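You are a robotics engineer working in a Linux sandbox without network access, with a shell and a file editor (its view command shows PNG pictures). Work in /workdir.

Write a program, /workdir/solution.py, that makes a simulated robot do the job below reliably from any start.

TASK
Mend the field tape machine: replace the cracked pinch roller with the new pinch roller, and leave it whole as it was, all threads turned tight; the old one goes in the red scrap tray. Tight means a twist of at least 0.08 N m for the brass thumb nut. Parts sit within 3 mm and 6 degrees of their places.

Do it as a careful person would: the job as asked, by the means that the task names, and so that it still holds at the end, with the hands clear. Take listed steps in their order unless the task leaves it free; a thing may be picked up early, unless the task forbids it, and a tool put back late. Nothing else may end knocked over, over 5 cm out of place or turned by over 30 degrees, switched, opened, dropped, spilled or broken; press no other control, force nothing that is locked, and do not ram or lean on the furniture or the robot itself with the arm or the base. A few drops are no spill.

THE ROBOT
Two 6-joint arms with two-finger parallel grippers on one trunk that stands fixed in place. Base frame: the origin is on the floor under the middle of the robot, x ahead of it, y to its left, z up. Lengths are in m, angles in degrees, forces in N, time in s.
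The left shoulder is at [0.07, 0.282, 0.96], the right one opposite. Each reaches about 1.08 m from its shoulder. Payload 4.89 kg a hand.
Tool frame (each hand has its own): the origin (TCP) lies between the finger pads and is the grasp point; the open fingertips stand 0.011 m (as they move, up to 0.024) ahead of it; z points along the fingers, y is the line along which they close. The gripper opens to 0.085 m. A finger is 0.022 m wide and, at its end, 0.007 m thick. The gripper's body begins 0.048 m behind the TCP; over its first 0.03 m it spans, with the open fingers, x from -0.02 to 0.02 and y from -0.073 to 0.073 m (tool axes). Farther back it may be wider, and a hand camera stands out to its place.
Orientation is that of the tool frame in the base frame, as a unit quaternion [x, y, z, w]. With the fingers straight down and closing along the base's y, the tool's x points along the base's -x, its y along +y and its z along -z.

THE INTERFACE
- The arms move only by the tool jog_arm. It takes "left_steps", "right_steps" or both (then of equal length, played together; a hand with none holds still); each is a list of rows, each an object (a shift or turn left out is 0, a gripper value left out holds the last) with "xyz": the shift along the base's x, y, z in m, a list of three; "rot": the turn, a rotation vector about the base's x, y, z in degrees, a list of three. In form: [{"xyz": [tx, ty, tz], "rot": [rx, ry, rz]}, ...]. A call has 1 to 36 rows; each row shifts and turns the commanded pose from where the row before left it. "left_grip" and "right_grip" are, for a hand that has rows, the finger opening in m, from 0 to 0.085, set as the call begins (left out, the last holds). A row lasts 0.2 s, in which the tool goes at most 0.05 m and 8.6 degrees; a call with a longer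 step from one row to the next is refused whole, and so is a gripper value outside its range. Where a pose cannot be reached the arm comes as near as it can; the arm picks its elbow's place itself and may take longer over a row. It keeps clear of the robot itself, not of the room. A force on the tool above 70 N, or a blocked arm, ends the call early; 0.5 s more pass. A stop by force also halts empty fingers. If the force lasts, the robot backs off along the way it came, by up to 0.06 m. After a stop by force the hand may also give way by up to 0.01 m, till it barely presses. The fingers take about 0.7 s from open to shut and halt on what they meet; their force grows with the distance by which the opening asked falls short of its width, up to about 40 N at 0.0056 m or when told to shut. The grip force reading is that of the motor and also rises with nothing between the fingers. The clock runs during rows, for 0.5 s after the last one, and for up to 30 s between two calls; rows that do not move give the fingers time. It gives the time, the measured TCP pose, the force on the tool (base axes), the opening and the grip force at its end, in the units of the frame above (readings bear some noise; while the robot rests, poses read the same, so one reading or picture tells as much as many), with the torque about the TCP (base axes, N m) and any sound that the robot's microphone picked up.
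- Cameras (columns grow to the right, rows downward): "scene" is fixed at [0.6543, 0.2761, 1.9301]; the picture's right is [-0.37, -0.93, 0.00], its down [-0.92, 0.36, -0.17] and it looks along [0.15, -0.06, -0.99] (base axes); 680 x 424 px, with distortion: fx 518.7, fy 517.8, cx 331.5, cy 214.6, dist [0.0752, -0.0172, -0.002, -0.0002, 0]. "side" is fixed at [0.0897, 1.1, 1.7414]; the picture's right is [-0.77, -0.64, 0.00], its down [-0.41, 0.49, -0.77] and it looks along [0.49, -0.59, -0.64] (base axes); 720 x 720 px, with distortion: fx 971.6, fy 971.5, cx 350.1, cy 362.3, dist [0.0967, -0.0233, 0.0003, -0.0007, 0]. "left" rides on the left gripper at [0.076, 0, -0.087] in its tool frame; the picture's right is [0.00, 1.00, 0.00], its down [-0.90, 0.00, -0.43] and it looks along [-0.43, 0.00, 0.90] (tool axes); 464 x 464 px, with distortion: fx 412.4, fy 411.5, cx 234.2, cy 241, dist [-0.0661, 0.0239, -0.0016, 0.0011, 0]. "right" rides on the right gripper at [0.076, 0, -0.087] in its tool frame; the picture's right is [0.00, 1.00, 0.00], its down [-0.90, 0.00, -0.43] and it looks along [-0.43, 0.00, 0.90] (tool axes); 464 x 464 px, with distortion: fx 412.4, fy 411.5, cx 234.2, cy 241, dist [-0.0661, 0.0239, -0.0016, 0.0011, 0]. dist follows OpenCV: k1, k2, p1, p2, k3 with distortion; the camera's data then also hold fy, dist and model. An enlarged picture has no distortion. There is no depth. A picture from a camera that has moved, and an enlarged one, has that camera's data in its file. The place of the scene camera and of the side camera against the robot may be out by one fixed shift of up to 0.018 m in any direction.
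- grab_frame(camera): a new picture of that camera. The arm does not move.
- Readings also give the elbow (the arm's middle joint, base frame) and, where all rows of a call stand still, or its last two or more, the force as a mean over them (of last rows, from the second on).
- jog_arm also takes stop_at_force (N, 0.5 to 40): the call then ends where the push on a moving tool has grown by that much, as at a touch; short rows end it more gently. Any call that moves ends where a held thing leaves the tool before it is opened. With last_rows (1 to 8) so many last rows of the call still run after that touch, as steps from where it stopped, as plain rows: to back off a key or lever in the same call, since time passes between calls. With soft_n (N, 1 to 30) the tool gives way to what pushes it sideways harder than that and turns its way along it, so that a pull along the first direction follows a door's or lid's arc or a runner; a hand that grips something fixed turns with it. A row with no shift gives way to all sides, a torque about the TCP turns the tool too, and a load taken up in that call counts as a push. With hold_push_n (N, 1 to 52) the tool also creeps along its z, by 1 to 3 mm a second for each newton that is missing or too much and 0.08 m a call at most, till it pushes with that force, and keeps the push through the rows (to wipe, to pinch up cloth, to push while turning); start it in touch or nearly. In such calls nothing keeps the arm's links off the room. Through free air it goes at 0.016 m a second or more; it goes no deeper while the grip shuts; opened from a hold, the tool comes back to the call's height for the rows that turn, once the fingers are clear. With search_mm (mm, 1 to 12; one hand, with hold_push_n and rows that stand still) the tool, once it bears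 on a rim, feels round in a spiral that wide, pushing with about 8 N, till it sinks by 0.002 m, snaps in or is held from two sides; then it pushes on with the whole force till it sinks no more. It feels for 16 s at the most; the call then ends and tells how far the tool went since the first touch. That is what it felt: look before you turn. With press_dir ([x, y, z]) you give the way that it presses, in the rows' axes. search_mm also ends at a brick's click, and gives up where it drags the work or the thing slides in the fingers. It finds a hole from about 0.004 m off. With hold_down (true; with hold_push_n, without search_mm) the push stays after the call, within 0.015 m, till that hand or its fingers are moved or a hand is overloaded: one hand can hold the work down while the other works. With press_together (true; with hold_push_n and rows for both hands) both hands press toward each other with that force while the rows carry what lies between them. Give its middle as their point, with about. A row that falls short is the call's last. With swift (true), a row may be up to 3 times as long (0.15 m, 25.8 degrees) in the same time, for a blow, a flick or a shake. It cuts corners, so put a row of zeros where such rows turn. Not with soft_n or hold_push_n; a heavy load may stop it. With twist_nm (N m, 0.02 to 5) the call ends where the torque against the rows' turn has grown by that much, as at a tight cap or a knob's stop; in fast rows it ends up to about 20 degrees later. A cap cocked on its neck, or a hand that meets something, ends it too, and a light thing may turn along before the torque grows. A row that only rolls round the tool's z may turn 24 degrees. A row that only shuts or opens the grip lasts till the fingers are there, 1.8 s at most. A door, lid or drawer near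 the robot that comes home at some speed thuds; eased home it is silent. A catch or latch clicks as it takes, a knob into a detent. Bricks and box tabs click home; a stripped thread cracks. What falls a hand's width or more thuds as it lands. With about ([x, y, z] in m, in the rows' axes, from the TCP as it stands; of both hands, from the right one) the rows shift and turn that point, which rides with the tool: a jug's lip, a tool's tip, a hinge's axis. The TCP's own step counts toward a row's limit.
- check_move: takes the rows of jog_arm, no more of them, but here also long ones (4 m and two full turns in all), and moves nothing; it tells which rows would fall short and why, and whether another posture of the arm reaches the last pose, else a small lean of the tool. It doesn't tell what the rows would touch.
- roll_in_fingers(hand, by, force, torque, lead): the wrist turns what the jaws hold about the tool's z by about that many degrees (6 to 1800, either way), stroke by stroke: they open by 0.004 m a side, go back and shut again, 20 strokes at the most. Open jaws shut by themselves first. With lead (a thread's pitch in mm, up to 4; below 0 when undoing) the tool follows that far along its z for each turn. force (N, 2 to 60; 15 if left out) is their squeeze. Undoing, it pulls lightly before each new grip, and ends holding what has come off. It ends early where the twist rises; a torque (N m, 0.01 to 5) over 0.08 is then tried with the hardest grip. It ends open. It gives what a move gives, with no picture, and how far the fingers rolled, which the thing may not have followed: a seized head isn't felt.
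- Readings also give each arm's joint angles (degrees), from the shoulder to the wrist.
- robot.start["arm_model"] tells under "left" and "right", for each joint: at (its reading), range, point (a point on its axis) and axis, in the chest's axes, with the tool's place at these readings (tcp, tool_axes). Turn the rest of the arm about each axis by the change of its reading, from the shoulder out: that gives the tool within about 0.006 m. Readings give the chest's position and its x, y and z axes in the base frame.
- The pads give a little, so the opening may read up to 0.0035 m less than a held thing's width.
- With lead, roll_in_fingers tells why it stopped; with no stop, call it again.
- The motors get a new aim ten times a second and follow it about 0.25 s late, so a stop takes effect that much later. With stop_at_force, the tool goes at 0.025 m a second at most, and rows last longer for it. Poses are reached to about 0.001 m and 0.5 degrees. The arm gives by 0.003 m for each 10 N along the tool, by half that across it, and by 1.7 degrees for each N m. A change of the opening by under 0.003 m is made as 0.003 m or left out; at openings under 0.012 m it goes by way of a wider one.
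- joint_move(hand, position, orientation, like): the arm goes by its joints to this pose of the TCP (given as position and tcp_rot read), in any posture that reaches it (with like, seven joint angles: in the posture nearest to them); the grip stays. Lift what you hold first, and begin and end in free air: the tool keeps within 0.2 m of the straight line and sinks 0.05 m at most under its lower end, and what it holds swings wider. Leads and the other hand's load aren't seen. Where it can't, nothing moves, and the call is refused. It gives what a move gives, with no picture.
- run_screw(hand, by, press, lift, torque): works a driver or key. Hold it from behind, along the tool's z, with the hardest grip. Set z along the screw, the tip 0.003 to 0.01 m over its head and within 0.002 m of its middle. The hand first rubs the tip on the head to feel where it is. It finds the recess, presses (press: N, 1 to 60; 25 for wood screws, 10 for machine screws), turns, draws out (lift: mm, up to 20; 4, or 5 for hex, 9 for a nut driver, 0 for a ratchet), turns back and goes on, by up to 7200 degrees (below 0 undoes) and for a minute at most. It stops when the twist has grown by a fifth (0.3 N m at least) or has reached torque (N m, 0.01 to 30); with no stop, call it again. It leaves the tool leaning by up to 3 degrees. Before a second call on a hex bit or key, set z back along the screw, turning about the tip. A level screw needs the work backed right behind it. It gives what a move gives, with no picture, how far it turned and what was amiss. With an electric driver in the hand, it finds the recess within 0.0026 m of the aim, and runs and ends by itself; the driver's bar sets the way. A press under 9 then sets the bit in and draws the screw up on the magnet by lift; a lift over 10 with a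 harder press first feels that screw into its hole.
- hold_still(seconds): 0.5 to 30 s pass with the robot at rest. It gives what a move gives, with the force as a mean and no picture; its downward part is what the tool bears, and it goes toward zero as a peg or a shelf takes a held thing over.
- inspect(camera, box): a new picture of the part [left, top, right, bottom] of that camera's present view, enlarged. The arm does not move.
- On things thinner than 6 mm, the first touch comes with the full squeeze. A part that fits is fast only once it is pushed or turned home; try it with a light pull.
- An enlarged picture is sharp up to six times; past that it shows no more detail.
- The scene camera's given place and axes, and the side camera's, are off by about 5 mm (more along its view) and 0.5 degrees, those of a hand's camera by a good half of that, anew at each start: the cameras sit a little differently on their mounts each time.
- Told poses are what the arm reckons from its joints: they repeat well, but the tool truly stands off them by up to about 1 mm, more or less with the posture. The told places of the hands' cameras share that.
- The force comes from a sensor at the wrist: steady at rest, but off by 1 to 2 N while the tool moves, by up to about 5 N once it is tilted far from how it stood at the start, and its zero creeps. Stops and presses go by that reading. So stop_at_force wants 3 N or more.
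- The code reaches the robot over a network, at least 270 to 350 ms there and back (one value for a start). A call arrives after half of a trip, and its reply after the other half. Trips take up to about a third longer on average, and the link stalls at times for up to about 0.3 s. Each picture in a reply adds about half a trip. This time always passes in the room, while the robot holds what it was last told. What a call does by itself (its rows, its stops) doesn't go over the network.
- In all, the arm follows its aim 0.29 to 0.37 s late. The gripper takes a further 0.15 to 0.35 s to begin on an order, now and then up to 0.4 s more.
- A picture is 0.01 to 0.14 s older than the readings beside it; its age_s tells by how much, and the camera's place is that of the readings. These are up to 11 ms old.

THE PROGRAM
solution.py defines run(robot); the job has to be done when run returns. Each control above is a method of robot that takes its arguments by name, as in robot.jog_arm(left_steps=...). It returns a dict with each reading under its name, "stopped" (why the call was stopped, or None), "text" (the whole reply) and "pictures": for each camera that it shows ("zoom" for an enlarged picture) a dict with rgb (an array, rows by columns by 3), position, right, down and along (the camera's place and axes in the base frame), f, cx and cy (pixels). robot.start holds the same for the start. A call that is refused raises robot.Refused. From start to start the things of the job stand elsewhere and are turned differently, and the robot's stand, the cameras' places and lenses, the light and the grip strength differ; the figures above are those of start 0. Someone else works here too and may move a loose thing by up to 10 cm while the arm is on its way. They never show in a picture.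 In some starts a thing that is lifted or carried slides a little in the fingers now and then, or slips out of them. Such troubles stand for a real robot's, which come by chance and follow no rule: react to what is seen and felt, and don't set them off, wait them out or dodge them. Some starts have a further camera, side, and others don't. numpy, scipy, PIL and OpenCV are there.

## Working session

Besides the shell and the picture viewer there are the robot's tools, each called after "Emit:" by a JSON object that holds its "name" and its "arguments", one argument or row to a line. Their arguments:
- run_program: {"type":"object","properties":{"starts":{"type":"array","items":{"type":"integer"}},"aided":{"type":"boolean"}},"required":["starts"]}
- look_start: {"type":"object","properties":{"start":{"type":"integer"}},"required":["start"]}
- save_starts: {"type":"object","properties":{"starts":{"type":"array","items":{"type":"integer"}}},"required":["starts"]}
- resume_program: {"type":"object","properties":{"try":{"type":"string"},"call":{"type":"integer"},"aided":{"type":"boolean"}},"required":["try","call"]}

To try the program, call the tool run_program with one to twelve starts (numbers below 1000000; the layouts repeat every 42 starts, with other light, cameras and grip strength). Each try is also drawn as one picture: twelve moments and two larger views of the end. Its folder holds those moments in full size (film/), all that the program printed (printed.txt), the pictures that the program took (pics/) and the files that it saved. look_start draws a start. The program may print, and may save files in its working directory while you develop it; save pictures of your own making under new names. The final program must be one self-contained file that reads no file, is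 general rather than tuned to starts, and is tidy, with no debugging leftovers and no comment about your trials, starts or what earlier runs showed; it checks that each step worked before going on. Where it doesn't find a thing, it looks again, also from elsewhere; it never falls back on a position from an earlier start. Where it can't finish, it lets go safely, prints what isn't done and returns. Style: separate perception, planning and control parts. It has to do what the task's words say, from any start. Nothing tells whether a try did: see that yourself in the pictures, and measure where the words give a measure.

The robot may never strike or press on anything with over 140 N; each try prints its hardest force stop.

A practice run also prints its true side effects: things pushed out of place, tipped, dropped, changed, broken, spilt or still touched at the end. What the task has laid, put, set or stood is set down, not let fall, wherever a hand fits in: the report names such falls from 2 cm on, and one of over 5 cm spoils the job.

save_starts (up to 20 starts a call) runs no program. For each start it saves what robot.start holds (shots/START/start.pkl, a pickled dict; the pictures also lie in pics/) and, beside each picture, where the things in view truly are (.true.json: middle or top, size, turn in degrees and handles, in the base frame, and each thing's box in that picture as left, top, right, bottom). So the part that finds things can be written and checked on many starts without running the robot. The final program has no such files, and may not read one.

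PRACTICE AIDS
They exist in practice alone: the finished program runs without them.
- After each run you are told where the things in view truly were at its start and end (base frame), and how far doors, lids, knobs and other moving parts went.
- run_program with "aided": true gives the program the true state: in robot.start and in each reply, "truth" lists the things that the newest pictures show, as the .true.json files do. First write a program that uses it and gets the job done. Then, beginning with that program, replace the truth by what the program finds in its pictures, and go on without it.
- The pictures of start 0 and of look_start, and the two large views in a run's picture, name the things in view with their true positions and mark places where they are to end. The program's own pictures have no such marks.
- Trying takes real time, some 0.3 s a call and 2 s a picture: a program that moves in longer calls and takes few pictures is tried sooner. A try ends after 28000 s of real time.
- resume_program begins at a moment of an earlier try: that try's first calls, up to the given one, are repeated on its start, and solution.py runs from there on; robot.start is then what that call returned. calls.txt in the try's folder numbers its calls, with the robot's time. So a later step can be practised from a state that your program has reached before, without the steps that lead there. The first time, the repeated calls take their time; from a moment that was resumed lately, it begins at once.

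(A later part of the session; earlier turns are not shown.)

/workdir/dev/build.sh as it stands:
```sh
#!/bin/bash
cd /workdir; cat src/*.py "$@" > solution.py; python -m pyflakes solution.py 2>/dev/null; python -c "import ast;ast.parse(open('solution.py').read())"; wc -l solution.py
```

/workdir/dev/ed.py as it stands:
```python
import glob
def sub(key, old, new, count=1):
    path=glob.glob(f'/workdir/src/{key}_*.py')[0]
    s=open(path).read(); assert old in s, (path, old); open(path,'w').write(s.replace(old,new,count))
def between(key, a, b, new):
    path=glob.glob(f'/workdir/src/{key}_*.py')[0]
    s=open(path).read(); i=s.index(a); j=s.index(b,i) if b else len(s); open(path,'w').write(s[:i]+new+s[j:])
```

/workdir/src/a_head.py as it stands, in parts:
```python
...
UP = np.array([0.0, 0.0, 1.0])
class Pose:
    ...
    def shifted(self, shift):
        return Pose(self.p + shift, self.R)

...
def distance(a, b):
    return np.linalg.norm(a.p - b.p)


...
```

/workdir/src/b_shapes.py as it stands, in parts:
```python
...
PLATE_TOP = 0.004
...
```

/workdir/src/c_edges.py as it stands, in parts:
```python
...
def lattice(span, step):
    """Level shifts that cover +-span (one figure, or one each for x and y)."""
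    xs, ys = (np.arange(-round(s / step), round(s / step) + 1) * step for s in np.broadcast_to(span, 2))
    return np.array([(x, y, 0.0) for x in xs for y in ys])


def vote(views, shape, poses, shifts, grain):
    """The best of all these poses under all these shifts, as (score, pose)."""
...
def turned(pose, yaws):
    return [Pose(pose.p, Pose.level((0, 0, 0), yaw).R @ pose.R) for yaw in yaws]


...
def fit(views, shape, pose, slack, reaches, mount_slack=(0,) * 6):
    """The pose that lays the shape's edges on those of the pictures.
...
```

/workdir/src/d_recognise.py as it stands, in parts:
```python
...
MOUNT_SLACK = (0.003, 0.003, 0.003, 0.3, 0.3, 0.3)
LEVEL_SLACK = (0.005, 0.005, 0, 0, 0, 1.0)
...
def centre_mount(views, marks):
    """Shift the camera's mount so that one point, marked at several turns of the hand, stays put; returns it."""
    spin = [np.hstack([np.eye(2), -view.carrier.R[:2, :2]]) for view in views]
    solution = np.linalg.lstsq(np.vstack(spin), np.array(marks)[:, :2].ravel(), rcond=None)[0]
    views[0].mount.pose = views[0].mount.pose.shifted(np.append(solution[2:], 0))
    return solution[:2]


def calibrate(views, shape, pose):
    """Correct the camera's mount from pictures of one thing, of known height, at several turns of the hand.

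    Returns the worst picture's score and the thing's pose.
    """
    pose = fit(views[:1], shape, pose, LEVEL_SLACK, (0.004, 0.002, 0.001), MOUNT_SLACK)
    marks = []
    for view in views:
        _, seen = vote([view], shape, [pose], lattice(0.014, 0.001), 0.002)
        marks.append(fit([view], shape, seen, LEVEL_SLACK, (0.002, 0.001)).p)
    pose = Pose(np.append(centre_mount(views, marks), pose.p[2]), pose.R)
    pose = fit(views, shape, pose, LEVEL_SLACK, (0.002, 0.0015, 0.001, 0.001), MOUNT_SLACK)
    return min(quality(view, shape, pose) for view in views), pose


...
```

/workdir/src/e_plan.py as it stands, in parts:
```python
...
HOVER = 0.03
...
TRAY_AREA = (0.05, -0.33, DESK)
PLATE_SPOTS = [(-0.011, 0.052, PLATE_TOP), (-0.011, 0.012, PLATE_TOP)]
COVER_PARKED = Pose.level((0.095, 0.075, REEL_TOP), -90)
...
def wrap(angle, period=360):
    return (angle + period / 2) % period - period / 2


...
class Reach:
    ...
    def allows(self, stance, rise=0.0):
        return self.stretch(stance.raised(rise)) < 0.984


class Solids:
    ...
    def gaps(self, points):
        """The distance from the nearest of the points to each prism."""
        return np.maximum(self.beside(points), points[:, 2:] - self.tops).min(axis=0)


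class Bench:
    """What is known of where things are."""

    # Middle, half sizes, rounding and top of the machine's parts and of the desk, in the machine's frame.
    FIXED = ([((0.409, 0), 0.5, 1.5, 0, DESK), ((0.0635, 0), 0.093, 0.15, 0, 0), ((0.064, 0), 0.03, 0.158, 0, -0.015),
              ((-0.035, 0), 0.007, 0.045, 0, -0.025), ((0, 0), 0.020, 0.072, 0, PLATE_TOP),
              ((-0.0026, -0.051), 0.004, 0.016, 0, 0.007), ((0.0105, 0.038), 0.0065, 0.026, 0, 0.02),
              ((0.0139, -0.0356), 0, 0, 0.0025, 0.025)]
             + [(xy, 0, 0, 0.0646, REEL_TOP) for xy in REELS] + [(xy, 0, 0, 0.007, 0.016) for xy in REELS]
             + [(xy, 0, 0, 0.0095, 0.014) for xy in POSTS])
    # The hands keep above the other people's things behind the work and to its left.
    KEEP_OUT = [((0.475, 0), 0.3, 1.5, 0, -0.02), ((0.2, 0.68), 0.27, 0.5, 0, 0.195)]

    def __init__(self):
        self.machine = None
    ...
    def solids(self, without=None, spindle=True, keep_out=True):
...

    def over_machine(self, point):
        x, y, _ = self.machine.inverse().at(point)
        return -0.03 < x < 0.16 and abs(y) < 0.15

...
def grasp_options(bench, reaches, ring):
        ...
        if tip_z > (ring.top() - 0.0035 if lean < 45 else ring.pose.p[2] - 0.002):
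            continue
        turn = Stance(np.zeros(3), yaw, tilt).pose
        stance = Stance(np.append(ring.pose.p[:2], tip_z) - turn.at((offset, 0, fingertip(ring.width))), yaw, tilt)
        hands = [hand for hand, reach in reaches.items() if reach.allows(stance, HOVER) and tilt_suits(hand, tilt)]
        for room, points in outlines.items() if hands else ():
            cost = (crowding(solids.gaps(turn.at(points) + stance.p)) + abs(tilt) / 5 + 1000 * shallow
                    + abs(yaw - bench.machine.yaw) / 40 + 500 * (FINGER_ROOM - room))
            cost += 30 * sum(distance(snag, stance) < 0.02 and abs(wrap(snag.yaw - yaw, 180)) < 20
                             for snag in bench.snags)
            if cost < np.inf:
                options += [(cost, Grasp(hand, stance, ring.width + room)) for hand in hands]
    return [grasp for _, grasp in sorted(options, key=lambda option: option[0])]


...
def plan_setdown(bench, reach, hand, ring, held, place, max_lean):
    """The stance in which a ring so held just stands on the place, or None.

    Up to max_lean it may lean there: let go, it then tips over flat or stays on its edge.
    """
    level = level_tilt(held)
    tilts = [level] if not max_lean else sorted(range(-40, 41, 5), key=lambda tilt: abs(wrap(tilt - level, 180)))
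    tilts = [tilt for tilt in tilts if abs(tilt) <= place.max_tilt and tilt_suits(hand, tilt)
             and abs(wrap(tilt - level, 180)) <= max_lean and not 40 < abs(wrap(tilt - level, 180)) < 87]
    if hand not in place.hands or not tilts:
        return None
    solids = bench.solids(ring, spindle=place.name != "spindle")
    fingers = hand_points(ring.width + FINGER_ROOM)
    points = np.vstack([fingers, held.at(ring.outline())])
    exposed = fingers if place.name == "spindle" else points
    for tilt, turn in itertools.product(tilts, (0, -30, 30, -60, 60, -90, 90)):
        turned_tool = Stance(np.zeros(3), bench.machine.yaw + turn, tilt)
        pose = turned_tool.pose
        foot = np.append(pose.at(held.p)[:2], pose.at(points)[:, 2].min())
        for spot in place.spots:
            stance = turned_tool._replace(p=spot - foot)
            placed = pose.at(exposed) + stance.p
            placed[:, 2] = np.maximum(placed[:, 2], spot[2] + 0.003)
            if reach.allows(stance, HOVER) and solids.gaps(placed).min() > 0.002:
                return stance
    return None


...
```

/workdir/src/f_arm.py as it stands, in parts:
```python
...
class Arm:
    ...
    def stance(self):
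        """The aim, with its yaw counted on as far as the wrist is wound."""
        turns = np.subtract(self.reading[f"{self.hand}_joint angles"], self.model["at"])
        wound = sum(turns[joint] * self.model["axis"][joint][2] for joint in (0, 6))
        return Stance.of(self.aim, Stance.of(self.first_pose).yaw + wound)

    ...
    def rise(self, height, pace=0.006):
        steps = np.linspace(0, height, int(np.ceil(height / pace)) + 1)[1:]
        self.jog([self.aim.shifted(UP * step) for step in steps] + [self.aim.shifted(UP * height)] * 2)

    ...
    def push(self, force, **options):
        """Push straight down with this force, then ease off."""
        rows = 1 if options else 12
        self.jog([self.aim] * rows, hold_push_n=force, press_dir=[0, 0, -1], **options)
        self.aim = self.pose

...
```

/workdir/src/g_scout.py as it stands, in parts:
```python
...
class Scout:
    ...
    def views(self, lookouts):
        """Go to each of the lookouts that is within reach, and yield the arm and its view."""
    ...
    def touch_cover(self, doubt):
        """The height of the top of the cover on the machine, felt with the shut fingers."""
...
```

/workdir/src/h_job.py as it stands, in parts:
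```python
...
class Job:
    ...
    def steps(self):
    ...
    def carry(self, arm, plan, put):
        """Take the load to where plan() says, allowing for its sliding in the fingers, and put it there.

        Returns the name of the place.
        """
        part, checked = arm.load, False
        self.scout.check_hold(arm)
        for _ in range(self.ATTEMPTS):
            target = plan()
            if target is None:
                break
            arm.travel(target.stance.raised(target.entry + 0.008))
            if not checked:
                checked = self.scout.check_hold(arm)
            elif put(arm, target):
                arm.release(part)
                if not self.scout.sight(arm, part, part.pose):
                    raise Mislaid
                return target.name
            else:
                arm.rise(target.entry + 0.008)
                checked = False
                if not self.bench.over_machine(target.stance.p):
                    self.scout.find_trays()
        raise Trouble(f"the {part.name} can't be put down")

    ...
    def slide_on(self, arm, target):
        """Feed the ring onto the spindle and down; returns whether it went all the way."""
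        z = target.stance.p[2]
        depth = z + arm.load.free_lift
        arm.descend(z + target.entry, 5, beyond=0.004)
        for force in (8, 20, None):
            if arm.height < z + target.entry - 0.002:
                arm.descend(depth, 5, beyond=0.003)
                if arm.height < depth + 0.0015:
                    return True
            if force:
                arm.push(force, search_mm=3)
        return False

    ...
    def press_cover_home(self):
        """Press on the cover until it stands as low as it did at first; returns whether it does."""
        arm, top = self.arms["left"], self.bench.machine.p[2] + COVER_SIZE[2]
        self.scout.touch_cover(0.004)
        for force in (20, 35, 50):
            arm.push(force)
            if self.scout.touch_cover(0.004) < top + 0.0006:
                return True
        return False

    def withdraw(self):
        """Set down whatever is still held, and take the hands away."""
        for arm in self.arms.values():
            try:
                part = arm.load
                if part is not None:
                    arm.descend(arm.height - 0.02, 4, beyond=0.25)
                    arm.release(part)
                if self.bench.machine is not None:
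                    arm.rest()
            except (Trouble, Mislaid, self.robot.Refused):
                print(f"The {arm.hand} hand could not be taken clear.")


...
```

View /workdir/pics/t.png

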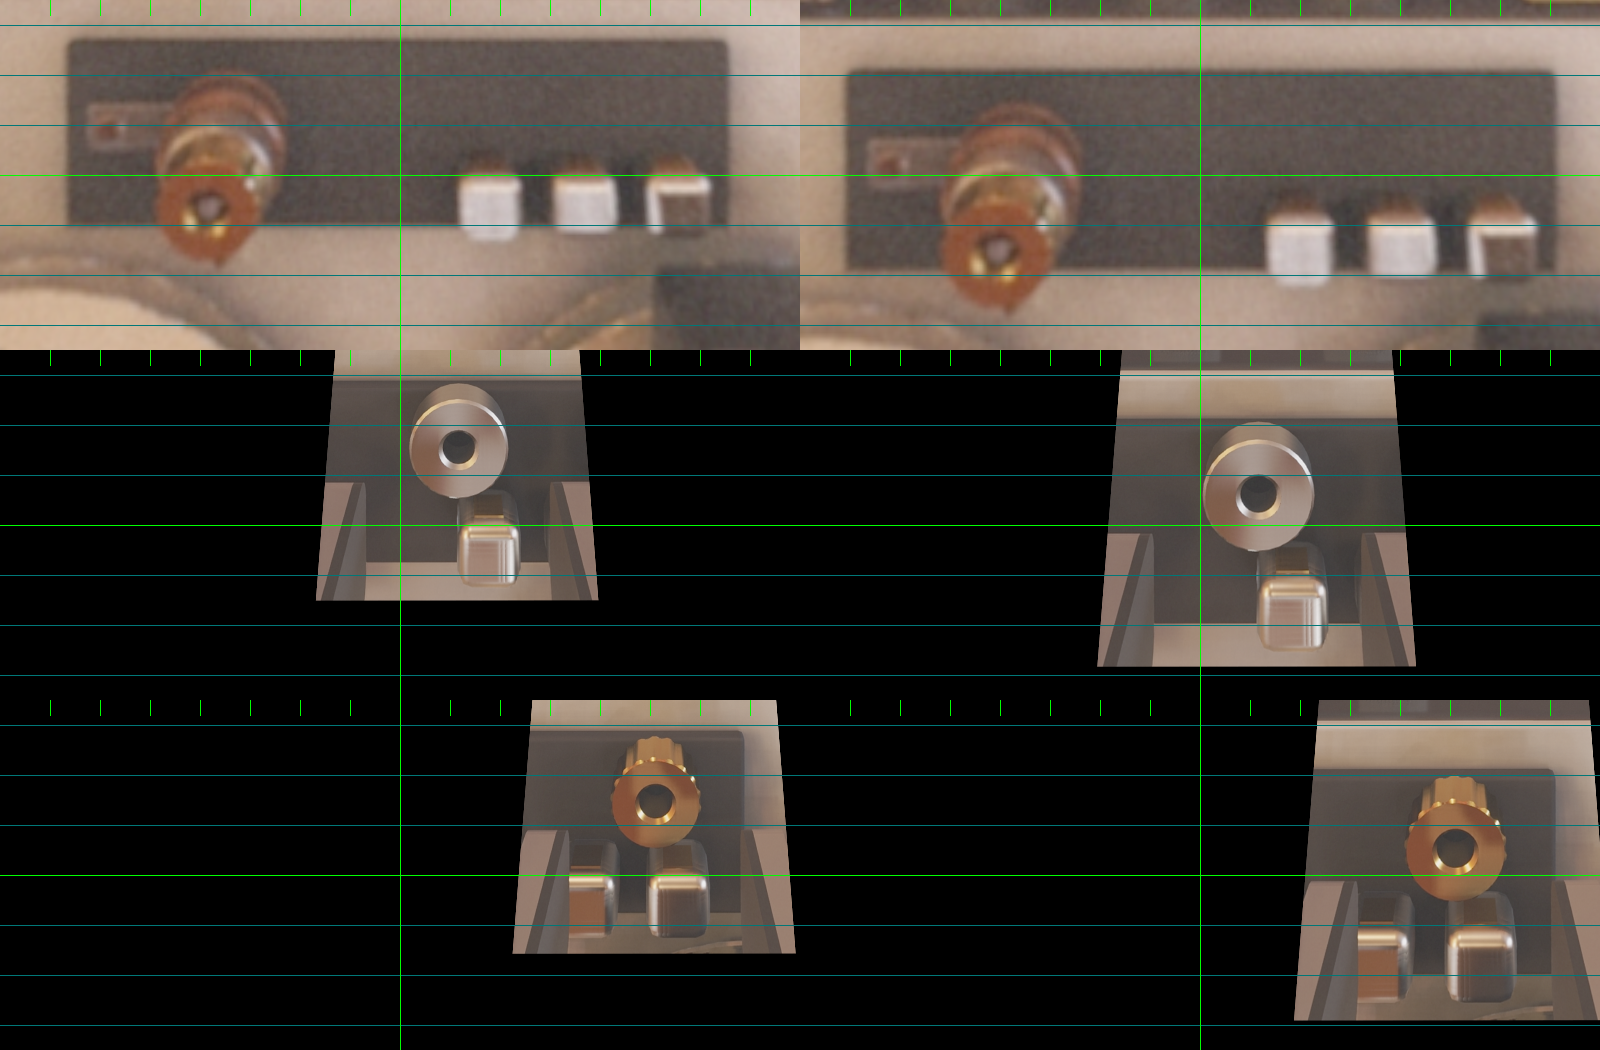

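```bash
cd /workdir; python - <<'EOF'
import sys; sys.path.insert(0,'dev')
from ed import *
sub('d','''    pose = fit(views[:1], shape, pose, LEVEL_SLACK, (0.004, 0.002, 0.001), MOUNT_SLACK)
    marks = []
''','''    first, height = views[0], pose.p[2]
    poses = [guess.shifted(UP * dz) for guess in turned(pose, (0, -0.5, 0.5, -1, 1))
             for dz in np.linspace(-0.012, 0.012, 25)]
    _, pose = vote([first], shape, poses, lattice(0.012, 0.001), 0.002)
    correction = UP * (height - pose.p[2])
    first.mount.pose = first.mount.pose.shifted(correction @ first.carrier.R)
    pose = fit([first], shape, pose.shifted(correction), LEVEL_SLACK, (0.0015, 0.001), MOUNT_SLACK)
    marks = []
''')
sub('d',"marks.append(fit([view], shape, seen, LEVEL_SLACK, (0.002, 0.001)).p)","marks.append(fit([view], shape, seen, LEVEL_SLACK, (0.0015, 0.001)).p)")
sub('d',"centre_mount(views, marks), pose.p[2]), pose.R)","centre_mount(views, marks), height), pose.R)")
sub('d',"(0.002, 0.0015, 0.001, 0.001), MOUNT","(0.0015, 0.001, 0.001), MOUNT")
sub('e',"((0.0105, 0.038), 0.0065, 0.026, 0, 0.02)","((0.008, 0.037), 0.0065, 0.026, 0, 0.019)")
sub('e',"[(-0.011, 0.052, PLATE_TOP), (-0.011, 0.012, PLATE_TOP)]","[(-0.0145, 0.052, PLATE_TOP), (-0.0145, 0.012, PLATE_TOP)]")
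sub('e','''spot[2] + 0.003)
            if reach.allows(stance, HOVER) and solids.gaps(placed).min() > 0.002:''','''spot[2] + 0.004)
            if reach.allows(stance, HOVER) and not bench.snagged(stance) and solids.gaps(placed).min() > 0.003:''')
sub('e','''            cost += 30 * sum(distance(snag, stance) < 0.02 and abs(wrap(snag.yaw - yaw, 180)) < 20
                             for snag in bench.snags)
''','''            cost += 30 * bench.snagged(stance)
''')
sub('e','''    def over_machine(''','''    def snagged(self, stance):
        return any(distance(snag, stance) < 0.008 and abs(wrap(snag.yaw - stance.yaw, 180)) < 20 for snag in self.snags)

    def over_machine(''')
sub('h','''                arm.rise(target.entry + 0.008)
                checked = False
''','''                self.bench.snags.append(target.stance)
                arm.rise(target.entry + 0.008)
                checked = False
''')
sub('h',"if arm.height < z + target.entry - 0.002:","if arm.height < z + target.entry - 0.0015:")
between('h',"        self.scout.touch_cover(0.004)\n","    def withdraw",'''        self.scout.touch_cover(0.004)
        for force in (20, 35, 50):
            arm.push(force)
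            if "snap" in arm.reading["text"]:
                break
        return self.scout.touch_cover(0.004) < top + 0.0007

''')
EOF
cat > dev/z_short.py <<'EOF'
def _pick_steps(job, steps): return steps[:2]
EOF
python dev/t9.py | grep -c "NO\|LOOP"; dev/build.sh dev/z_debug.py dev/z_short.py
```

```text
0
1576 solution.py
```

Emit:
{"name": "run_program", "arguments": {
  "starts": [3,13,14,25,61,64,69,76],
  "aided": true
}}

```text
start 3: the program ran to its end; ended at 79 s after 24 calls; force stops 0; side effects: none; picture: runs/017_start3/film.png
truly, at the start (base frame, m): new pinch roller middle [0.857, -0.046, 0.768], turned 155.0 degrees; head cover middle [0.811, 0.255, 0.853], turned -90.0 degrees; red scrap tray top [0.865, -0.16, 0.759], turned -90.0 degrees
truly, at the end (base frame, m): new pinch roller middle [0.857, -0.046, 0.768], turned 155.0 degrees; head cover middle [0.811, 0.255, 0.853], turned -90.0 degrees; red scrap tray top [0.865, -0.16, 0.759], turned -90.0 degrees
truly, parts that move: battery tester test button slides from 0 (shut) to 4 (open) mm: -0 at the start, -0 to -0 on the way, -0 at the end; tape eraser erase button slides from 0 (shut) to 4 (open) mm: -0 at the start, -0 to -0 on the way, -0 at the end
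The new pinch roller is fitted, the machine is whole and the cracked roller is in the scrap tray.
t 78.5 pictures 9 real 84

start 13: the program ran to its end; ended at 79 s after 24 calls; force stops 0; side effects: none; picture: runs/017_start13/film.png
truly, at the start (base frame, m): new pinch roller middle [0.927, -0.108, 0.768], turned -140.0 degrees; head cover middle [0.861, 0.155, 0.853], turned -90.0 degrees; red scrap tray top [0.915, -0.26, 0.759], turned -90.0 degrees
truly, at the end (base frame, m): new pinch roller middle [0.927, -0.108, 0.768], turned -140.0 degrees; head cover middle [0.861, 0.155, 0.853], turned -90.0 degrees; red scrap tray top [0.915, -0.26, 0.759], turned -90.0 degrees
truly, parts that move: battery tester test button slides from 0 (shut) to 4 (open) mm: -0 at the start, -0 to -0 on the way, -0 at the end; tape eraser erase button slides from 0 (shut) to 4 (open) mm: -0 at the start, -0 to -0 on the way, -0 at the end
The new pinch roller is fitted, the machine is whole and the cracked roller is in the scrap tray.
t 79.2 pictures 9 real 103

start 14: the program ran to its end; ended at 79 s after 24 calls; force stops 0; side effects: none; picture: runs/017_start14/film.png
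truly, at the start (base frame, m): new pinch roller middle [0.981, 0.038, 0.768], turned -48.0 degrees; head cover middle [0.861, 0.305, 0.853], turned -90.0 degrees; red scrap tray top [0.915, -0.11, 0.759], turned -90.0 degrees
truly, at the end (base frame, m): new pinch roller middle [0.981, 0.038, 0.768], turned -48.0 degrees; head cover middle [0.861, 0.305, 0.853], turned -90.0 degrees; red scrap tray top [0.915, -0.11, 0.759], turned -90.0 degrees
truly, parts that move: tape eraser erase button slides from 0 (shut) to 4 (open) mm: -0 at the start, -0 to -0 on the way, -0 at the end; battery tester test button slides from 0 (shut) to 4 (open) mm: -0 at the start, -0 to -0 on the way, -0 at the end
The new pinch roller is fitted, the machine is whole and the cracked roller is in the scrap tray.
t 79.0 pictures 9 real 96

start 25: the program ran to its end; ended at 81 s after 24 calls; force stops 0; side effects: none; picture: runs/017_start25/film.png
truly, at the start (base frame, m): new pinch roller middle [0.79, 0.199, 0.762], turned -6.0 degrees; head cover middle [0.861, 0.205, 0.853], turned -90.0 degrees; red scrap tray top [0.915, -0.21, 0.759], turned -90.0 degrees; tape machine leaflet middle [0.914, 0.615, 0.888], turned -90.0 degrees
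truly, at the end (base frame, m): new pinch roller middle [0.79, 0.199, 0.762], turned -6.0 degrees; head cover middle [0.861, 0.205, 0.853], turned -90.0 degrees; red scrap tray top [0.915, -0.21, 0.759], turned -90.0 degrees
truly, parts that move: tape eraser erase button slides from 0 (shut) to 4 (open) mm: -0 at the start, -0 to -0 on the way, -0 at the end; battery tester test button slides from 0 (shut) to 4 (open) mm: -0 at the start, -0 to -0 on the way, -0 at the end
The new pinch roller is fitted, the machine is whole and the cracked roller is in the scrap tray.
t 81.1 pictures 9 real 98

start 61: the program ran to its end; ended at 78 s after 24 calls; force stops 0; side effects: none; picture: runs/017_start61/film.png
truly, at the start (base frame, m): new pinch roller middle [0.992, 0.017, 0.768], turned -37.0 degrees; head cover middle [0.861, 0.305, 0.853], turned -90.0 degrees; red scrap tray top [0.915, -0.11, 0.759], turned -90.0 degrees
truly, at the end (base frame, m): new pinch roller middle [0.992, 0.017, 0.768], turned -37.0 degrees; head cover middle [0.861, 0.305, 0.853], turned -90.0 degrees; red scrap tray top [0.915, -0.11, 0.759], turned -90.0 degrees
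truly, parts that move: tape eraser erase button slides from 0 (shut) to 4 (open) mm: -0 at the start, -0 to -0 on the way, -0 at the end; battery tester test button slides from 0 (shut) to 4 (open) mm: -0 at the start, -0 to -0 on the way, -0 at the end
The new pinch roller is fitted, the machine is whole and the cracked roller is in the scrap tray.
t 78.3 pictures 9 real 94

start 64: the program ran to its end; ended at 79 s after 24 calls; force stops 0; side effects: none; picture: runs/017_start64/film.png
truly, at the start (base frame, m): new pinch roller middle [0.949, -0.162, 0.768], turned -68.0 degrees; head cover middle [0.861, 0.155, 0.853], turned -90.0 degrees; red scrap tray top [0.915, -0.26, 0.759], turned -90.0 degrees
truly, at the end (base frame, m): new pinch roller middle [0.949, -0.162, 0.768], turned -68.0 degrees; head cover middle [0.861, 0.155, 0.853], turned -90.0 degrees; red scrap tray top [0.915, -0.26, 0.759], turned -90.0 degrees
truly, parts that move: tape eraser erase button slides from 0 (shut) to 4 (open) mm: -0 at the start, -0 to -0 on the way, -0 at the end; battery tester test button slides from 0 (shut) to 4 (open) mm: -0 at the start, -0 to -0 on the way, -0 at the end
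The new pinch roller is fitted, the machine is whole and the cracked roller is in the scrap tray.
t 78.4 pictures 9 real 101

start 69: the program ran to its end; ended at 76 s after 24 calls; force stops 0; side effects: none; picture: runs/017_start69/film.png
truly, at the start (base frame, m): new pinch roller middle [0.829, -0.156, 0.768], turned 111.0 degrees; head cover middle [0.711, 0.155, 0.853], turned -90.0 degrees; red scrap tray top [0.765, -0.26, 0.759], turned -90.0 degrees; red scrap tray middle [0.765, -0.26, 0.767], turned -90.0 degrees; spare roller tray middle [0.75, -0.1, 0.761], turned -88.0 degrees; field tape machine middle [0.769, 0.155, 0.811], turned -90.0 degrees; plectrum middle [0.704, -0.529, 0.76], turned -142.0 degrees; pick dish middle [0.72, -0.53, 0.765], turned 0.0 degrees; plectrum middle [0.735, -0.525, 0.76], turned -142.0 degrees; battery tester test button middle [0.924, -0.131, 0.79], slid to -0.0 (shut 0.0, open 0.004)
truly, at the end (base frame, m): new pinch roller middle [0.829, -0.156, 0.768], turned 111.0 degrees; head cover middle [0.711, 0.155, 0.853], turned -90.0 degrees; red scrap tray top [0.765, -0.26, 0.759], turned -90.0 degrees; tape machine leaflet middle [0.764, 0.565, 0.888], turned -90.0 degrees; plectrum middle [0.704, -0.529, 0.76], turned -142.0 degrees; field tape machine middle [0.769, 0.155, 0.811], turned -90.0 degrees; pick dish middle [0.72, -0.53, 0.765], turned 0.0 degrees; plectrum middle [0.735, -0.525, 0.76], turned -142.0 degrees
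truly, parts that move: battery tester test button slides from 0 (shut) to 4 (open) mm: -0 at the start, -0 to -0 on the way, -0 at the end; tape eraser erase button slides from 0 (shut) to 4 (open) mm: -0 at the start, -0 to -0 on the way, -0 at the end
The new pinch roller is fitted, the machine is whole and the cracked roller is in the scrap tray.
t 75.5 pictures 9 real 96

start 76: the program ran to its end; ended at 80 s after 24 calls; force stops 0; side effects: none; picture: runs/017_start76/film.png
truly, at the start (base frame, m): new pinch roller middle [0.971, -0.021, 0.768], turned 68.0 degrees; head cover middle [0.861, 0.255, 0.853], turned -90.0 degrees; red scrap tray top [0.915, -0.16, 0.759], turned -90.0 degrees; red scrap tray middle [0.915, -0.16, 0.767], turned -90.0 degrees
truly, at the end (base frame, m): new pinch roller middle [0.971, -0.021, 0.768], turned 68.0 degrees; head cover middle [0.861, 0.255, 0.853], turned -90.0 degrees; red scrap tray top [0.915, -0.16, 0.759], turned -90.0 degrees
truly, parts that move: tape eraser erase button slides from 0 (shut) to 4 (open) mm: -0 at the start, -0 to -0 on the way, -0 at the end; battery tester test button slides from 0 (shut) to 4 (open) mm: -0 at the start, -0 to -0 on the way, -0 at the end
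The new pinch roller is fitted, the machine is whole and the cracked roller is in the scrap tray.
t 80.2 pictures 9 real 95
```

```bash
cd /workdir && ls && ls src dev && wc -l src/*.py && ls runs 2>/dev/null | tail -20; cat dev/lg.sh dev/build.sh
```

```text
dev
pics
runs
shots
solution.py
src
start0
dev:
base.py
build.sh
cam.py
e1.py
e2.py
e3.py
e4.py
e5.py
e6.py
e7.py
e8.py
ed.py
kin.py
layouts.py
lg.sh
mont.py
proto.py
proto2.py
t1.py
t10.py
t11.py
t2.py
t3.py
t4.py
t5.py
t6.py
t7.py
t8.py
t9.py
util.py
z_debug.py
z_short.py

src:
a_head.py
b_shapes.py
c_edges.py
d_recognise.py
e_plan.py
f_arm.py
g_scout.py
h_job.py
   66 src/a_head.py
  158 src/b_shapes.py
  168 src/c_edges.py
  179 src/d_recognise.py
  381 src/e_plan.py
  150 src/f_arm.py
  141 src/g_scout.py
  252 src/h_job.py
 1495 total
015_start12
015_start3
015_start4
015_start5
015_start6
015_start7
015_start8
015_start9
016_start0
016_start13
016_start21
016_start3
017_start13
017_start14
017_start25
017_start3
017_start61
017_start64
017_start69
017_start76
#!/bin/bash
sed -e 's/stopped: stopped in row [0-9]* ([a-z]* hand): //' -e 's/TOUCH.*/TOUCH/' -e "s/'stop_at_force'/sf/" -e "s/'[a-z]*_grip'/g/" -e 's/ pinch roller//' -e 's/brass thumb //' -e 's/, /,/g' -e 's/\(0\.[0-9]\{4\}\)[0-9]*/\1/g' /workdir/runs/$1/log.txt | cut -c1-${2:-170}
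#!/bin/bash
cd /workdir; cat src/*.py "$@" > solution.py; python -m pyflakes solution.py 2>/dev/null; python -c "import ast;ast.parse(open('solution.py').read())"; wc -l solution.py
```

```bash
cd /workdir && cat src/a_head.py src/b_shapes.py src/c_edges.py
```

```text
"""Replace the cracked pinch roller of the field tape machine with the new one.

The file has four parts: what is known of the shapes of things, perception, planning and control.
Lengths are in m, angles in degrees, forces in N.
"""
import collections
import itertools

import cv2
import numpy as np
from scipy.spatial.transform import Rotation

UP = np.array([0.0, 0.0, 1.0])


class Pose:
    """A rigid placement: position p and rotation matrix R."""

    def __init__(self, p=(0, 0, 0), R=None):
        self.p = np.array(p, float)
        self.R = np.eye(3) if R is None else np.array(R, float)

    @staticmethod
    def level(p, yaw=0.0):
        return Pose(p, Rotation.from_euler("z", yaw, degrees=True).as_matrix())

    def __matmul__(self, other):
        return Pose(self.at(other.p), self.R @ other.R)

    def at(self, points):
        return np.asarray(points, float) @ self.R.T + self.p

    def inverse(self):
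        return Pose(-self.p @ self.R, self.R.T)

    def shifted(self, shift):
        return Pose(self.p + shift, self.R)

    def nudged(self, step):
        """Shifted by step[:3] and turned by the rotation vector step[3:], in its own axes."""
        return self @ Pose(step[:3], Rotation.from_rotvec(step[3:], degrees=True).as_matrix())

    @property
    def yaw(self):
        return np.degrees(np.arctan2(self.R[1, 0], self.R[0, 0]))

    @property
    def lean(self):
        """The angle between its z axis and the vertical, whichever end is up."""
        return np.degrees(np.arccos(min(1.0, abs(self.R[2, 2]))))


def distance(a, b):
    return np.linalg.norm(a.p - b.p)


def turn_between(a, b):
    """The rotation vector that turns pose a into pose b."""
    return Rotation.from_matrix(b.R @ a.R.T).as_rotvec(degrees=True)


def much_the_same(a, b, within):
    """Whether two poses lie this near, with their z axes in line."""
    return distance(a, b) < within and abs(a.R[:, 2] @ b.R[:, 2]) > np.cos(np.radians(6))


# ======================================================================================
# The shapes of things
# ======================================================================================
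# A shape is a function from the eye's place, in the thing's own frame, to its visible edges.
# The machine's frame lies on the deck under the middle of the cover, with x toward the reels.

DESK = -0.075
SPINDLE = np.array([-0.0026, -0.0356, 0.0])
SPINDLE_TOP = 0.038
PLATE_TOP = 0.004
REEL_TOP = 0.0134
REELS = [(0.0916, 0.0745), (0.0916, -0.0745)]
POSTS = [(0.0038, 0.1184), (0.0038, -0.1184)]
COVER_SIZE = np.array([0.047, 0.150, 0.045])
THREAD_PITCH_MM = 1.0


def line(start, end, step=0.006):
    """Edge points along a line, as rows of position and direction."""
    start, end = np.array(start, float), np.array(end, float)
    length = np.linalg.norm(end - start)
    count = max(2, round(length / step))
    points = start + (end - start) * ((np.arange(count) + 0.5) / count)[:, None]
    return np.hstack([points, np.tile((end - start) / length, (count, 1))])


def arc(centre, radius, count, middle=0.0, half=np.pi):
    angles = middle + half * ((np.arange(count) + 0.5) / count * 2 - 1)
    cos, sin, zero = np.cos(angles), np.sin(angles), np.zeros(count)
    return np.hstack([np.column_stack([cos, sin, zero]) * radius + centre, np.column_stack([-sin, cos, zero])])


def rectangle(half_x, half_y, z, step=0.006, corner=0.002):
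    x, y = half_x - corner, half_y - corner
    return np.vstack([line((s * half_x, -y, z), (s * half_x, y, z), step) for s in (1, -1)]
                     + [line((-x, s * half_y, z), (x, s * half_y, z), step) for s in (1, -1)])


def rigid(*edges):
    edges = np.vstack(edges)
    return lambda eye: edges


DECK_EDGES = np.vstack(
    [line((-0.0293, -0.145, 0), (-0.0293, 0.145, 0)), line((0.1564, -0.03, 0), (0.1564, 0.03, 0))]
    + [line((-0.025, y, 0), (0.15, y, 0)) for y in (0.15, -0.15)]
    + [arc((x, y, REEL_TOP), 0.0646, 50, half=2.4) for x, y in REELS]
    + [arc((x, y, 0.016), 0.007, 10) for x, y in REELS]
    + [arc((x, y, 0.0138), 0.0095, 14) for x, y in POSTS])
STRIP_EDGES = rectangle(0.0112, 0.0655, COVER_SIZE[2], 0.003, 0.001)

DECK = rigid(DECK_EDGES)
CLOSED_MACHINE = rigid(DECK_EDGES, STRIP_EDGES[::2])


class Tray:
    """A tray; its frame lies on the desk under its middle, with x along its length."""

    def __init__(self, name, half, wall, floor, rim, corner, upright_walls):
        self.name, self.half, self.wall, self.floor, self.rim = name, np.array(half), wall, floor, rim
        self.corner, self.upright_walls = corner, upright_walls
        self.pose = None

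    def shape(self, eye):
        edges = []
        for axis, side in itertools.product((0, 1), (1, -1)):
            outer, inner = self.half[axis], self.half[axis] - self.wall
            toward = side * eye[axis]
            for offset, z in ((outer, 0.0 if self.upright_walls and toward > outer else self.rim),
                              (inner, self.floor if self.upright_walls and toward < inner else self.rim)):
                ends = [np.insert([s * (self.half[1 - axis] - self.corner), z], axis, side * offset) for s in (1, -1)]
                edges.append(line(*ends))
        return np.vstack(edges)

    def spots(self, margin, step=0.02):
        """Places on its floor that lie this far inside its walls."""
        xs, ys = (np.linspace(-h, h, 1 + round(2 * h / step)) for h in self.half - self.wall - margin)
        return self.pose.at([(x, y, self.floor) for x in xs for y in ys])

    def holds(self, point):
        return np.all(np.abs(self.pose.inverse().at(point)[:2]) < self.half - self.wall)


class Cover:
    """The head cover; its frame lies under its middle, with y along its length."""

    name = "head cover"
    width = COVER_SIZE[0]
    shape = staticmethod(rigid(STRIP_EDGES))

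    def __init__(self):
        self.pose = None

    def outline(self):
        half_x, half_y = COVER_SIZE[:2] / 2
        return rectangle(half_x, half_y, 0.0, 0.008, 0.0)[:, :3]

    def top(self):
        corners = itertools.product((-0.5, 0.5), (-0.5, 0.5), (1,))
        return self.pose.at(np.array(list(corners)) * COVER_SIZE)[:, 2].max()


class Ring:
    """A part that goes on the spindle; its frame lies at its middle, with z along its bore."""

    def __init__(self, name, radius, face, height, seat, gap, bush=None, free_lift=0.0):
        self.name, self.radius, self.face, self.height = name, radius, face, height
        self.seat = seat  # the height of its underside above the deck, on the spindle
        self.gap = gap  # how far the fingertips stay above its underside
        self.bush = bush  # the radius of a roller's bush
        self.free_lift = free_lift  # how high above its seat it stays until it is turned
        self.width = 2 * radius
        self.pose = None
        self.warmth = None  # its colour, as first seen

    def shape(self, eye):
        near = np.arctan2(eye[1], eye[0])
        top = np.array([0, 0, np.copysign(self.height / 2, eye[2])])
        inward = -top / abs(top[2])
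        facing = (abs(eye[2]) - self.height / 2) / np.linalg.norm(eye)
        edges = [arc(-top - 0.0005 * inward, self.radius, 20, near, 1.3)]
        if facing > 0.25:
            edges += [arc(top, self.face, 12, near, 1.0), arc(top, 0.00425, 24),
                      arc(top + 0.0005 * inward, self.radius, 24, near + np.pi, 2.0),
                      arc(top + 0.0008 * inward, 0.0034, 10, near + np.pi, 1.6)]
            edges += [arc(top, self.bush, 32)] if self.bush else []
        else:
            edges += [arc(top + 0.0005 * inward, self.radius, 20, near, 1.3)]
        if facing < 0.9:
            for side in (near + 1.45, near - 1.45):
                flank = self.radius * np.array([np.cos(side), np.sin(side), 0])
                edges.append(line(flank + 0.8 * top, flank - 0.8 * top, 0.0015))
        return np.vstack(edges)

    def outline(self):
        return np.vstack([arc((0, 0, s * self.height / 2), radius, 16)[:, :3]
                          for s in (1, -1) for radius in (self.radius, self.radius / 2)])

    def rest_height(self, lean):
        """How high its middle stands above what it rests on."""
        return self.height / 2 * np.cos(np.radians(lean)) + self.radius * np.sin(np.radians(lean))

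    def top(self):
        return self.pose.p[2] + self.rest_height(self.pose.lean)


def make_rings():
    return (Ring("brass thumb nut", 0.0094, 0.0091, 0.010, 0.029, 0.002, free_lift=0.006),
            Ring("roller collar", 0.01052, 0.00997, 0.008, 0.021, 0.002),
            Ring("cracked pinch roller", 0.01252, 0.012, 0.014, 0.007, 0.003, bush=0.00705),
            Ring("new pinch roller", 0.01252, 0.012, 0.014, 0.007, 0.003, bush=0.00705))


def make_trays():
    return (Tray("spare roller tray", (0.100, 0.075), 0.005, 0.006, 0.012, 0.006, True),
            Tray("red scrap tray", (0.066, 0.043), 0.005, 0.004, 0.024, 0.012, False))


# ======================================================================================
# Perception: edge models matched to pictures
# ======================================================================================

class Mount:
    """Where a camera sits on what carries it; calibration corrects it."""

    def __init__(self, picture, carrier=Pose()):
        axes = np.column_stack([picture["right"], picture["down"], picture["along"]])
        self.pose = carrier.inverse() @ Pose(picture["position"], Rotation.from_matrix(axes).as_matrix())


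class View:
    """A picture, freed of distortion, and the place from which it was taken."""

    def __init__(self, picture, mount, carrier=Pose()):
        self.mount, self.carrier = mount, carrier
        self.focal = np.array([picture["f"], picture.get("fy", picture["f"])], float)
        self.centre = np.array([picture["cx"], picture["cy"]], float)
        self.rgb = np.asarray(picture["rgb"], np.float32)
        if picture.get("dist") is not None:
            matrix = np.array([[self.focal[0], 0, self.centre[0]], [0, self.focal[1], self.centre[1]], [0, 0, 1]])
            maps = cv2.initUndistortRectifyMap(matrix, np.array(picture["dist"], float), None, matrix,
                                               self.rgb.shape[1::-1], cv2.CV_32FC1)
            self.rgb = cv2.remap(self.rgb, *maps, cv2.INTER_CUBIC, borderMode=cv2.BORDER_REPLICATE)
        self.tone = np.log(np.maximum(self.rgb, 0) + 25)
        self._fields = {}

    @property
    def camera(self):
        return self.carrier @ self.mount.pose

    def project(self, points, camera=None):
        local = (camera or self.camera).inverse().at(points)
        return local[..., :2] / np.maximum(local[..., 2:], 1e-3) * self.focal + self.centre

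    def shows(self, points, margin=3):
        uv = self.project(points)
        return np.all((uv > margin) & (uv < np.array(self.rgb.shape[1::-1]) - 1 - margin), axis=-1)

    def pixel_size(self, point):
        return np.linalg.norm(point - self.camera.p) / self.focal[0]

    def edge_field(self, blur):
        """Per pixel, how surely an edge runs there, as a vector at twice the angle of its normal."""
        blur = max(0.7, round(blur * 2) / 2)
        if blur not in self._fields:
            smooth = cv2.GaussianBlur(self.tone, (0, 0), blur)
            gx, gy = (cv2.Sobel(smooth, cv2.CV_32F, i, 1 - i) for i in (1, 0))
            xx, yy, xy = (gx * gx).sum(2), (gy * gy).sum(2), (gx * gy).sum(2)
            floor = 4 * np.median(xx + yy) + 1e-4
            self._fields[blur] = np.dstack([xx - yy, 2 * xy]) / (xx + yy + floor)[..., None]
        return self._fields[blur]

    def trace(self, shape, pose):
        """The shape's visible edge points in its own frame, their pixels, and their normals in the picture."""
        edges = shape(pose.inverse().at(self.camera.p))
        uv = self.project(pose.at(edges[:, :3]))
        along = self.project(pose.at(edges[:, :3] + 1e-4 * edges[:, 3:])) - uv
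        along /= np.linalg.norm(along, axis=1, keepdims=True) + 1e-9
        return edges[:, :3], uv, along[:, ::-1] * [1, -1]


def sample(image, uv):
    uv = np.ascontiguousarray(uv, np.float32)
    return cv2.remap(image, uv, None, cv2.INTER_LINEAR, borderMode=cv2.BORDER_CONSTANT)


def agreement(view, shape, pose, shifts, grain):
    """How well the picture's edges follow the shape (-1 to 1), for each shift of the pose."""
    points, _, normals = view.trace(shape, pose)
    wanted = np.column_stack([normals[:, 0] ** 2 - normals[:, 1] ** 2, 2 * normals.prod(1)]).astype(np.float32)
    field = view.edge_field(0.5 * grain / view.pixel_size(pose.p))
    camera = view.camera
    local = camera.inverse().at(pose.at(points)).astype(np.float32)
    focal, centre = view.focal.astype(np.float32), view.centre.astype(np.float32)
    scores = []
    for start in range(0, len(shifts), 4000):
        moved = local + (shifts[start:start + 4000] @ camera.R).astype(np.float32)[:, None]
        uv = moved[..., :2] / np.maximum(moved[..., 2:], 1e-3) * focal + centre
        scores.append(sample(field, uv).reshape(len(uv), -1) @ wanted.ravel() / len(points))
    return np.concatenate(scores)


def lattice(span, step):
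    """Level shifts that cover +-span (one figure, or one each for x and y)."""
    xs, ys = (np.arange(-round(s / step), round(s / step) + 1) * step for s in np.broadcast_to(span, 2))
    return np.array([(x, y, 0.0) for x in xs for y in ys])


def vote(views, shape, poses, shifts, grain):
    """The best of all these poses under all these shifts, as (score, pose)."""
    best = (-1.0, poses[0])
    for pose in poses:
        scores = np.mean([agreement(view, shape, pose, shifts, grain) for view in views], axis=0)
        if scores.max() > best[0]:
            best = (float(scores.max()), pose.shifted(shifts[scores.argmax()]))
    return best


def turned(pose, yaws):
    return [Pose(pose.p, Pose.level((0, 0, 0), yaw).R @ pose.R) for yaw in yaws]


def nearest_edges(view, shape, pose, reach):
    """For the shape's edge points, where the picture's edge truly runs within reach of them."""
    points, uv, normals = view.trace(shape, pose)
    span = max(2.0, reach / view.pixel_size(pose.p))
    keep = view.shows(pose.at(points), span + 4)
    points, uv, normals = points[keep], uv[keep], normals[keep]
    if not len(points):
        return points, uv, normals, np.zeros(0)
    offsets = np.arange(-np.ceil(span) - 1.5, np.ceil(span) + 1.6, 0.5)
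    across = uv[:, None] + offsets[:, None] * normals[:, None]
    tangents = (normals[:, ::-1] * [1, -1])[:, None]
    profile = np.mean([sample(view.rgb, across + k * tangents) for k in range(-2, 3)], axis=0)
    profile = cv2.GaussianBlur(profile, (9, 1), 1.4, borderType=cv2.BORDER_REPLICATE)
    slope, offsets = np.linalg.norm(profile[:, 2:] - profile[:, :-2], axis=2), offsets[1:-1]
    middle = slope[:, 1:-1]
    peaks = (middle >= slope[:, :-2]) & (middle > slope[:, 2:])
    index = np.argmax(peaks * np.sqrt(middle) * np.exp(-(offsets[1:-1] / span) ** 2), axis=1) + 1
    before, top, after = (slope[np.arange(len(slope)), index + k] for k in (-1, 0, 1))
    found = offsets[index] + 0.25 * np.clip((after - before) / (2 * top - before - after + 1e-6), -1, 1)
    weights = peaks.any(1) * top ** 2 / (top ** 2 + 25)
    return points, uv + found[:, None] * normals, normals, weights


def fit(views, shape, pose, slack, reaches, mount_slack=(0,) * 6):
    """The pose that lays the shape's edges on those of the pictures.

    slack says how far the pose may be out in each of its own six directions. With mount_slack the
    camera's mount is corrected too, in the axes of the hand that took all the pictures.
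    """
    mount, mount_before = views[0].mount, views[0].mount.pose
    scale = np.concatenate([slack, mount_slack]).astype(float)
    free = np.flatnonzero(scale)
    state = np.zeros(12)

    def unpack(values):
        step = values * scale
        turn = Rotation.from_rotvec(step[9:], degrees=True).as_matrix()
        return pose.nudged(step[:6]), Pose(mount_before.p + step[6:9], turn @ mount_before.R)

    def misfit(values, matches):
        placed, mount.pose = unpack(values)
        return np.concatenate([((view.project(placed.at(points)) - uv) * normals).sum(1)
                               for view, (points, uv, normals, _) in zip(views, matches)])

    for reach in reaches:
        placed, mount.pose = unpack(state)
        matches = [nearest_edges(view, shape, placed, reach) for view in views]
        trust = np.concatenate([m[3] * 60 / max(len(m[3]), 60) for m in matches])
        width = np.concatenate([np.full(len(m[3]), max(0.6, 0.25 * reach / view.pixel_size(placed.p)))
                                for view, m in zip(views, matches)])
        for _ in range(5):
            error = misfit(state, matches)
            slopes = np.column_stack([(misfit(state + 1e-3 * np.eye(12)[i], matches) - error) / 1e-3 for i in free])
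            weights = trust / (1 + (error / width) ** 2)
            normal = slopes.T @ (slopes * weights[:, None]) + np.eye(len(free))
            state[free] -= np.linalg.solve(normal, slopes.T @ (weights * error) + state[free])
    placed, mount.pose = unpack(state)
    return placed


def quality(view, shape, pose):
    return float(agreement(view, shape, pose, np.zeros((1, 3)), 2 * view.pixel_size(pose.p))[0])
```

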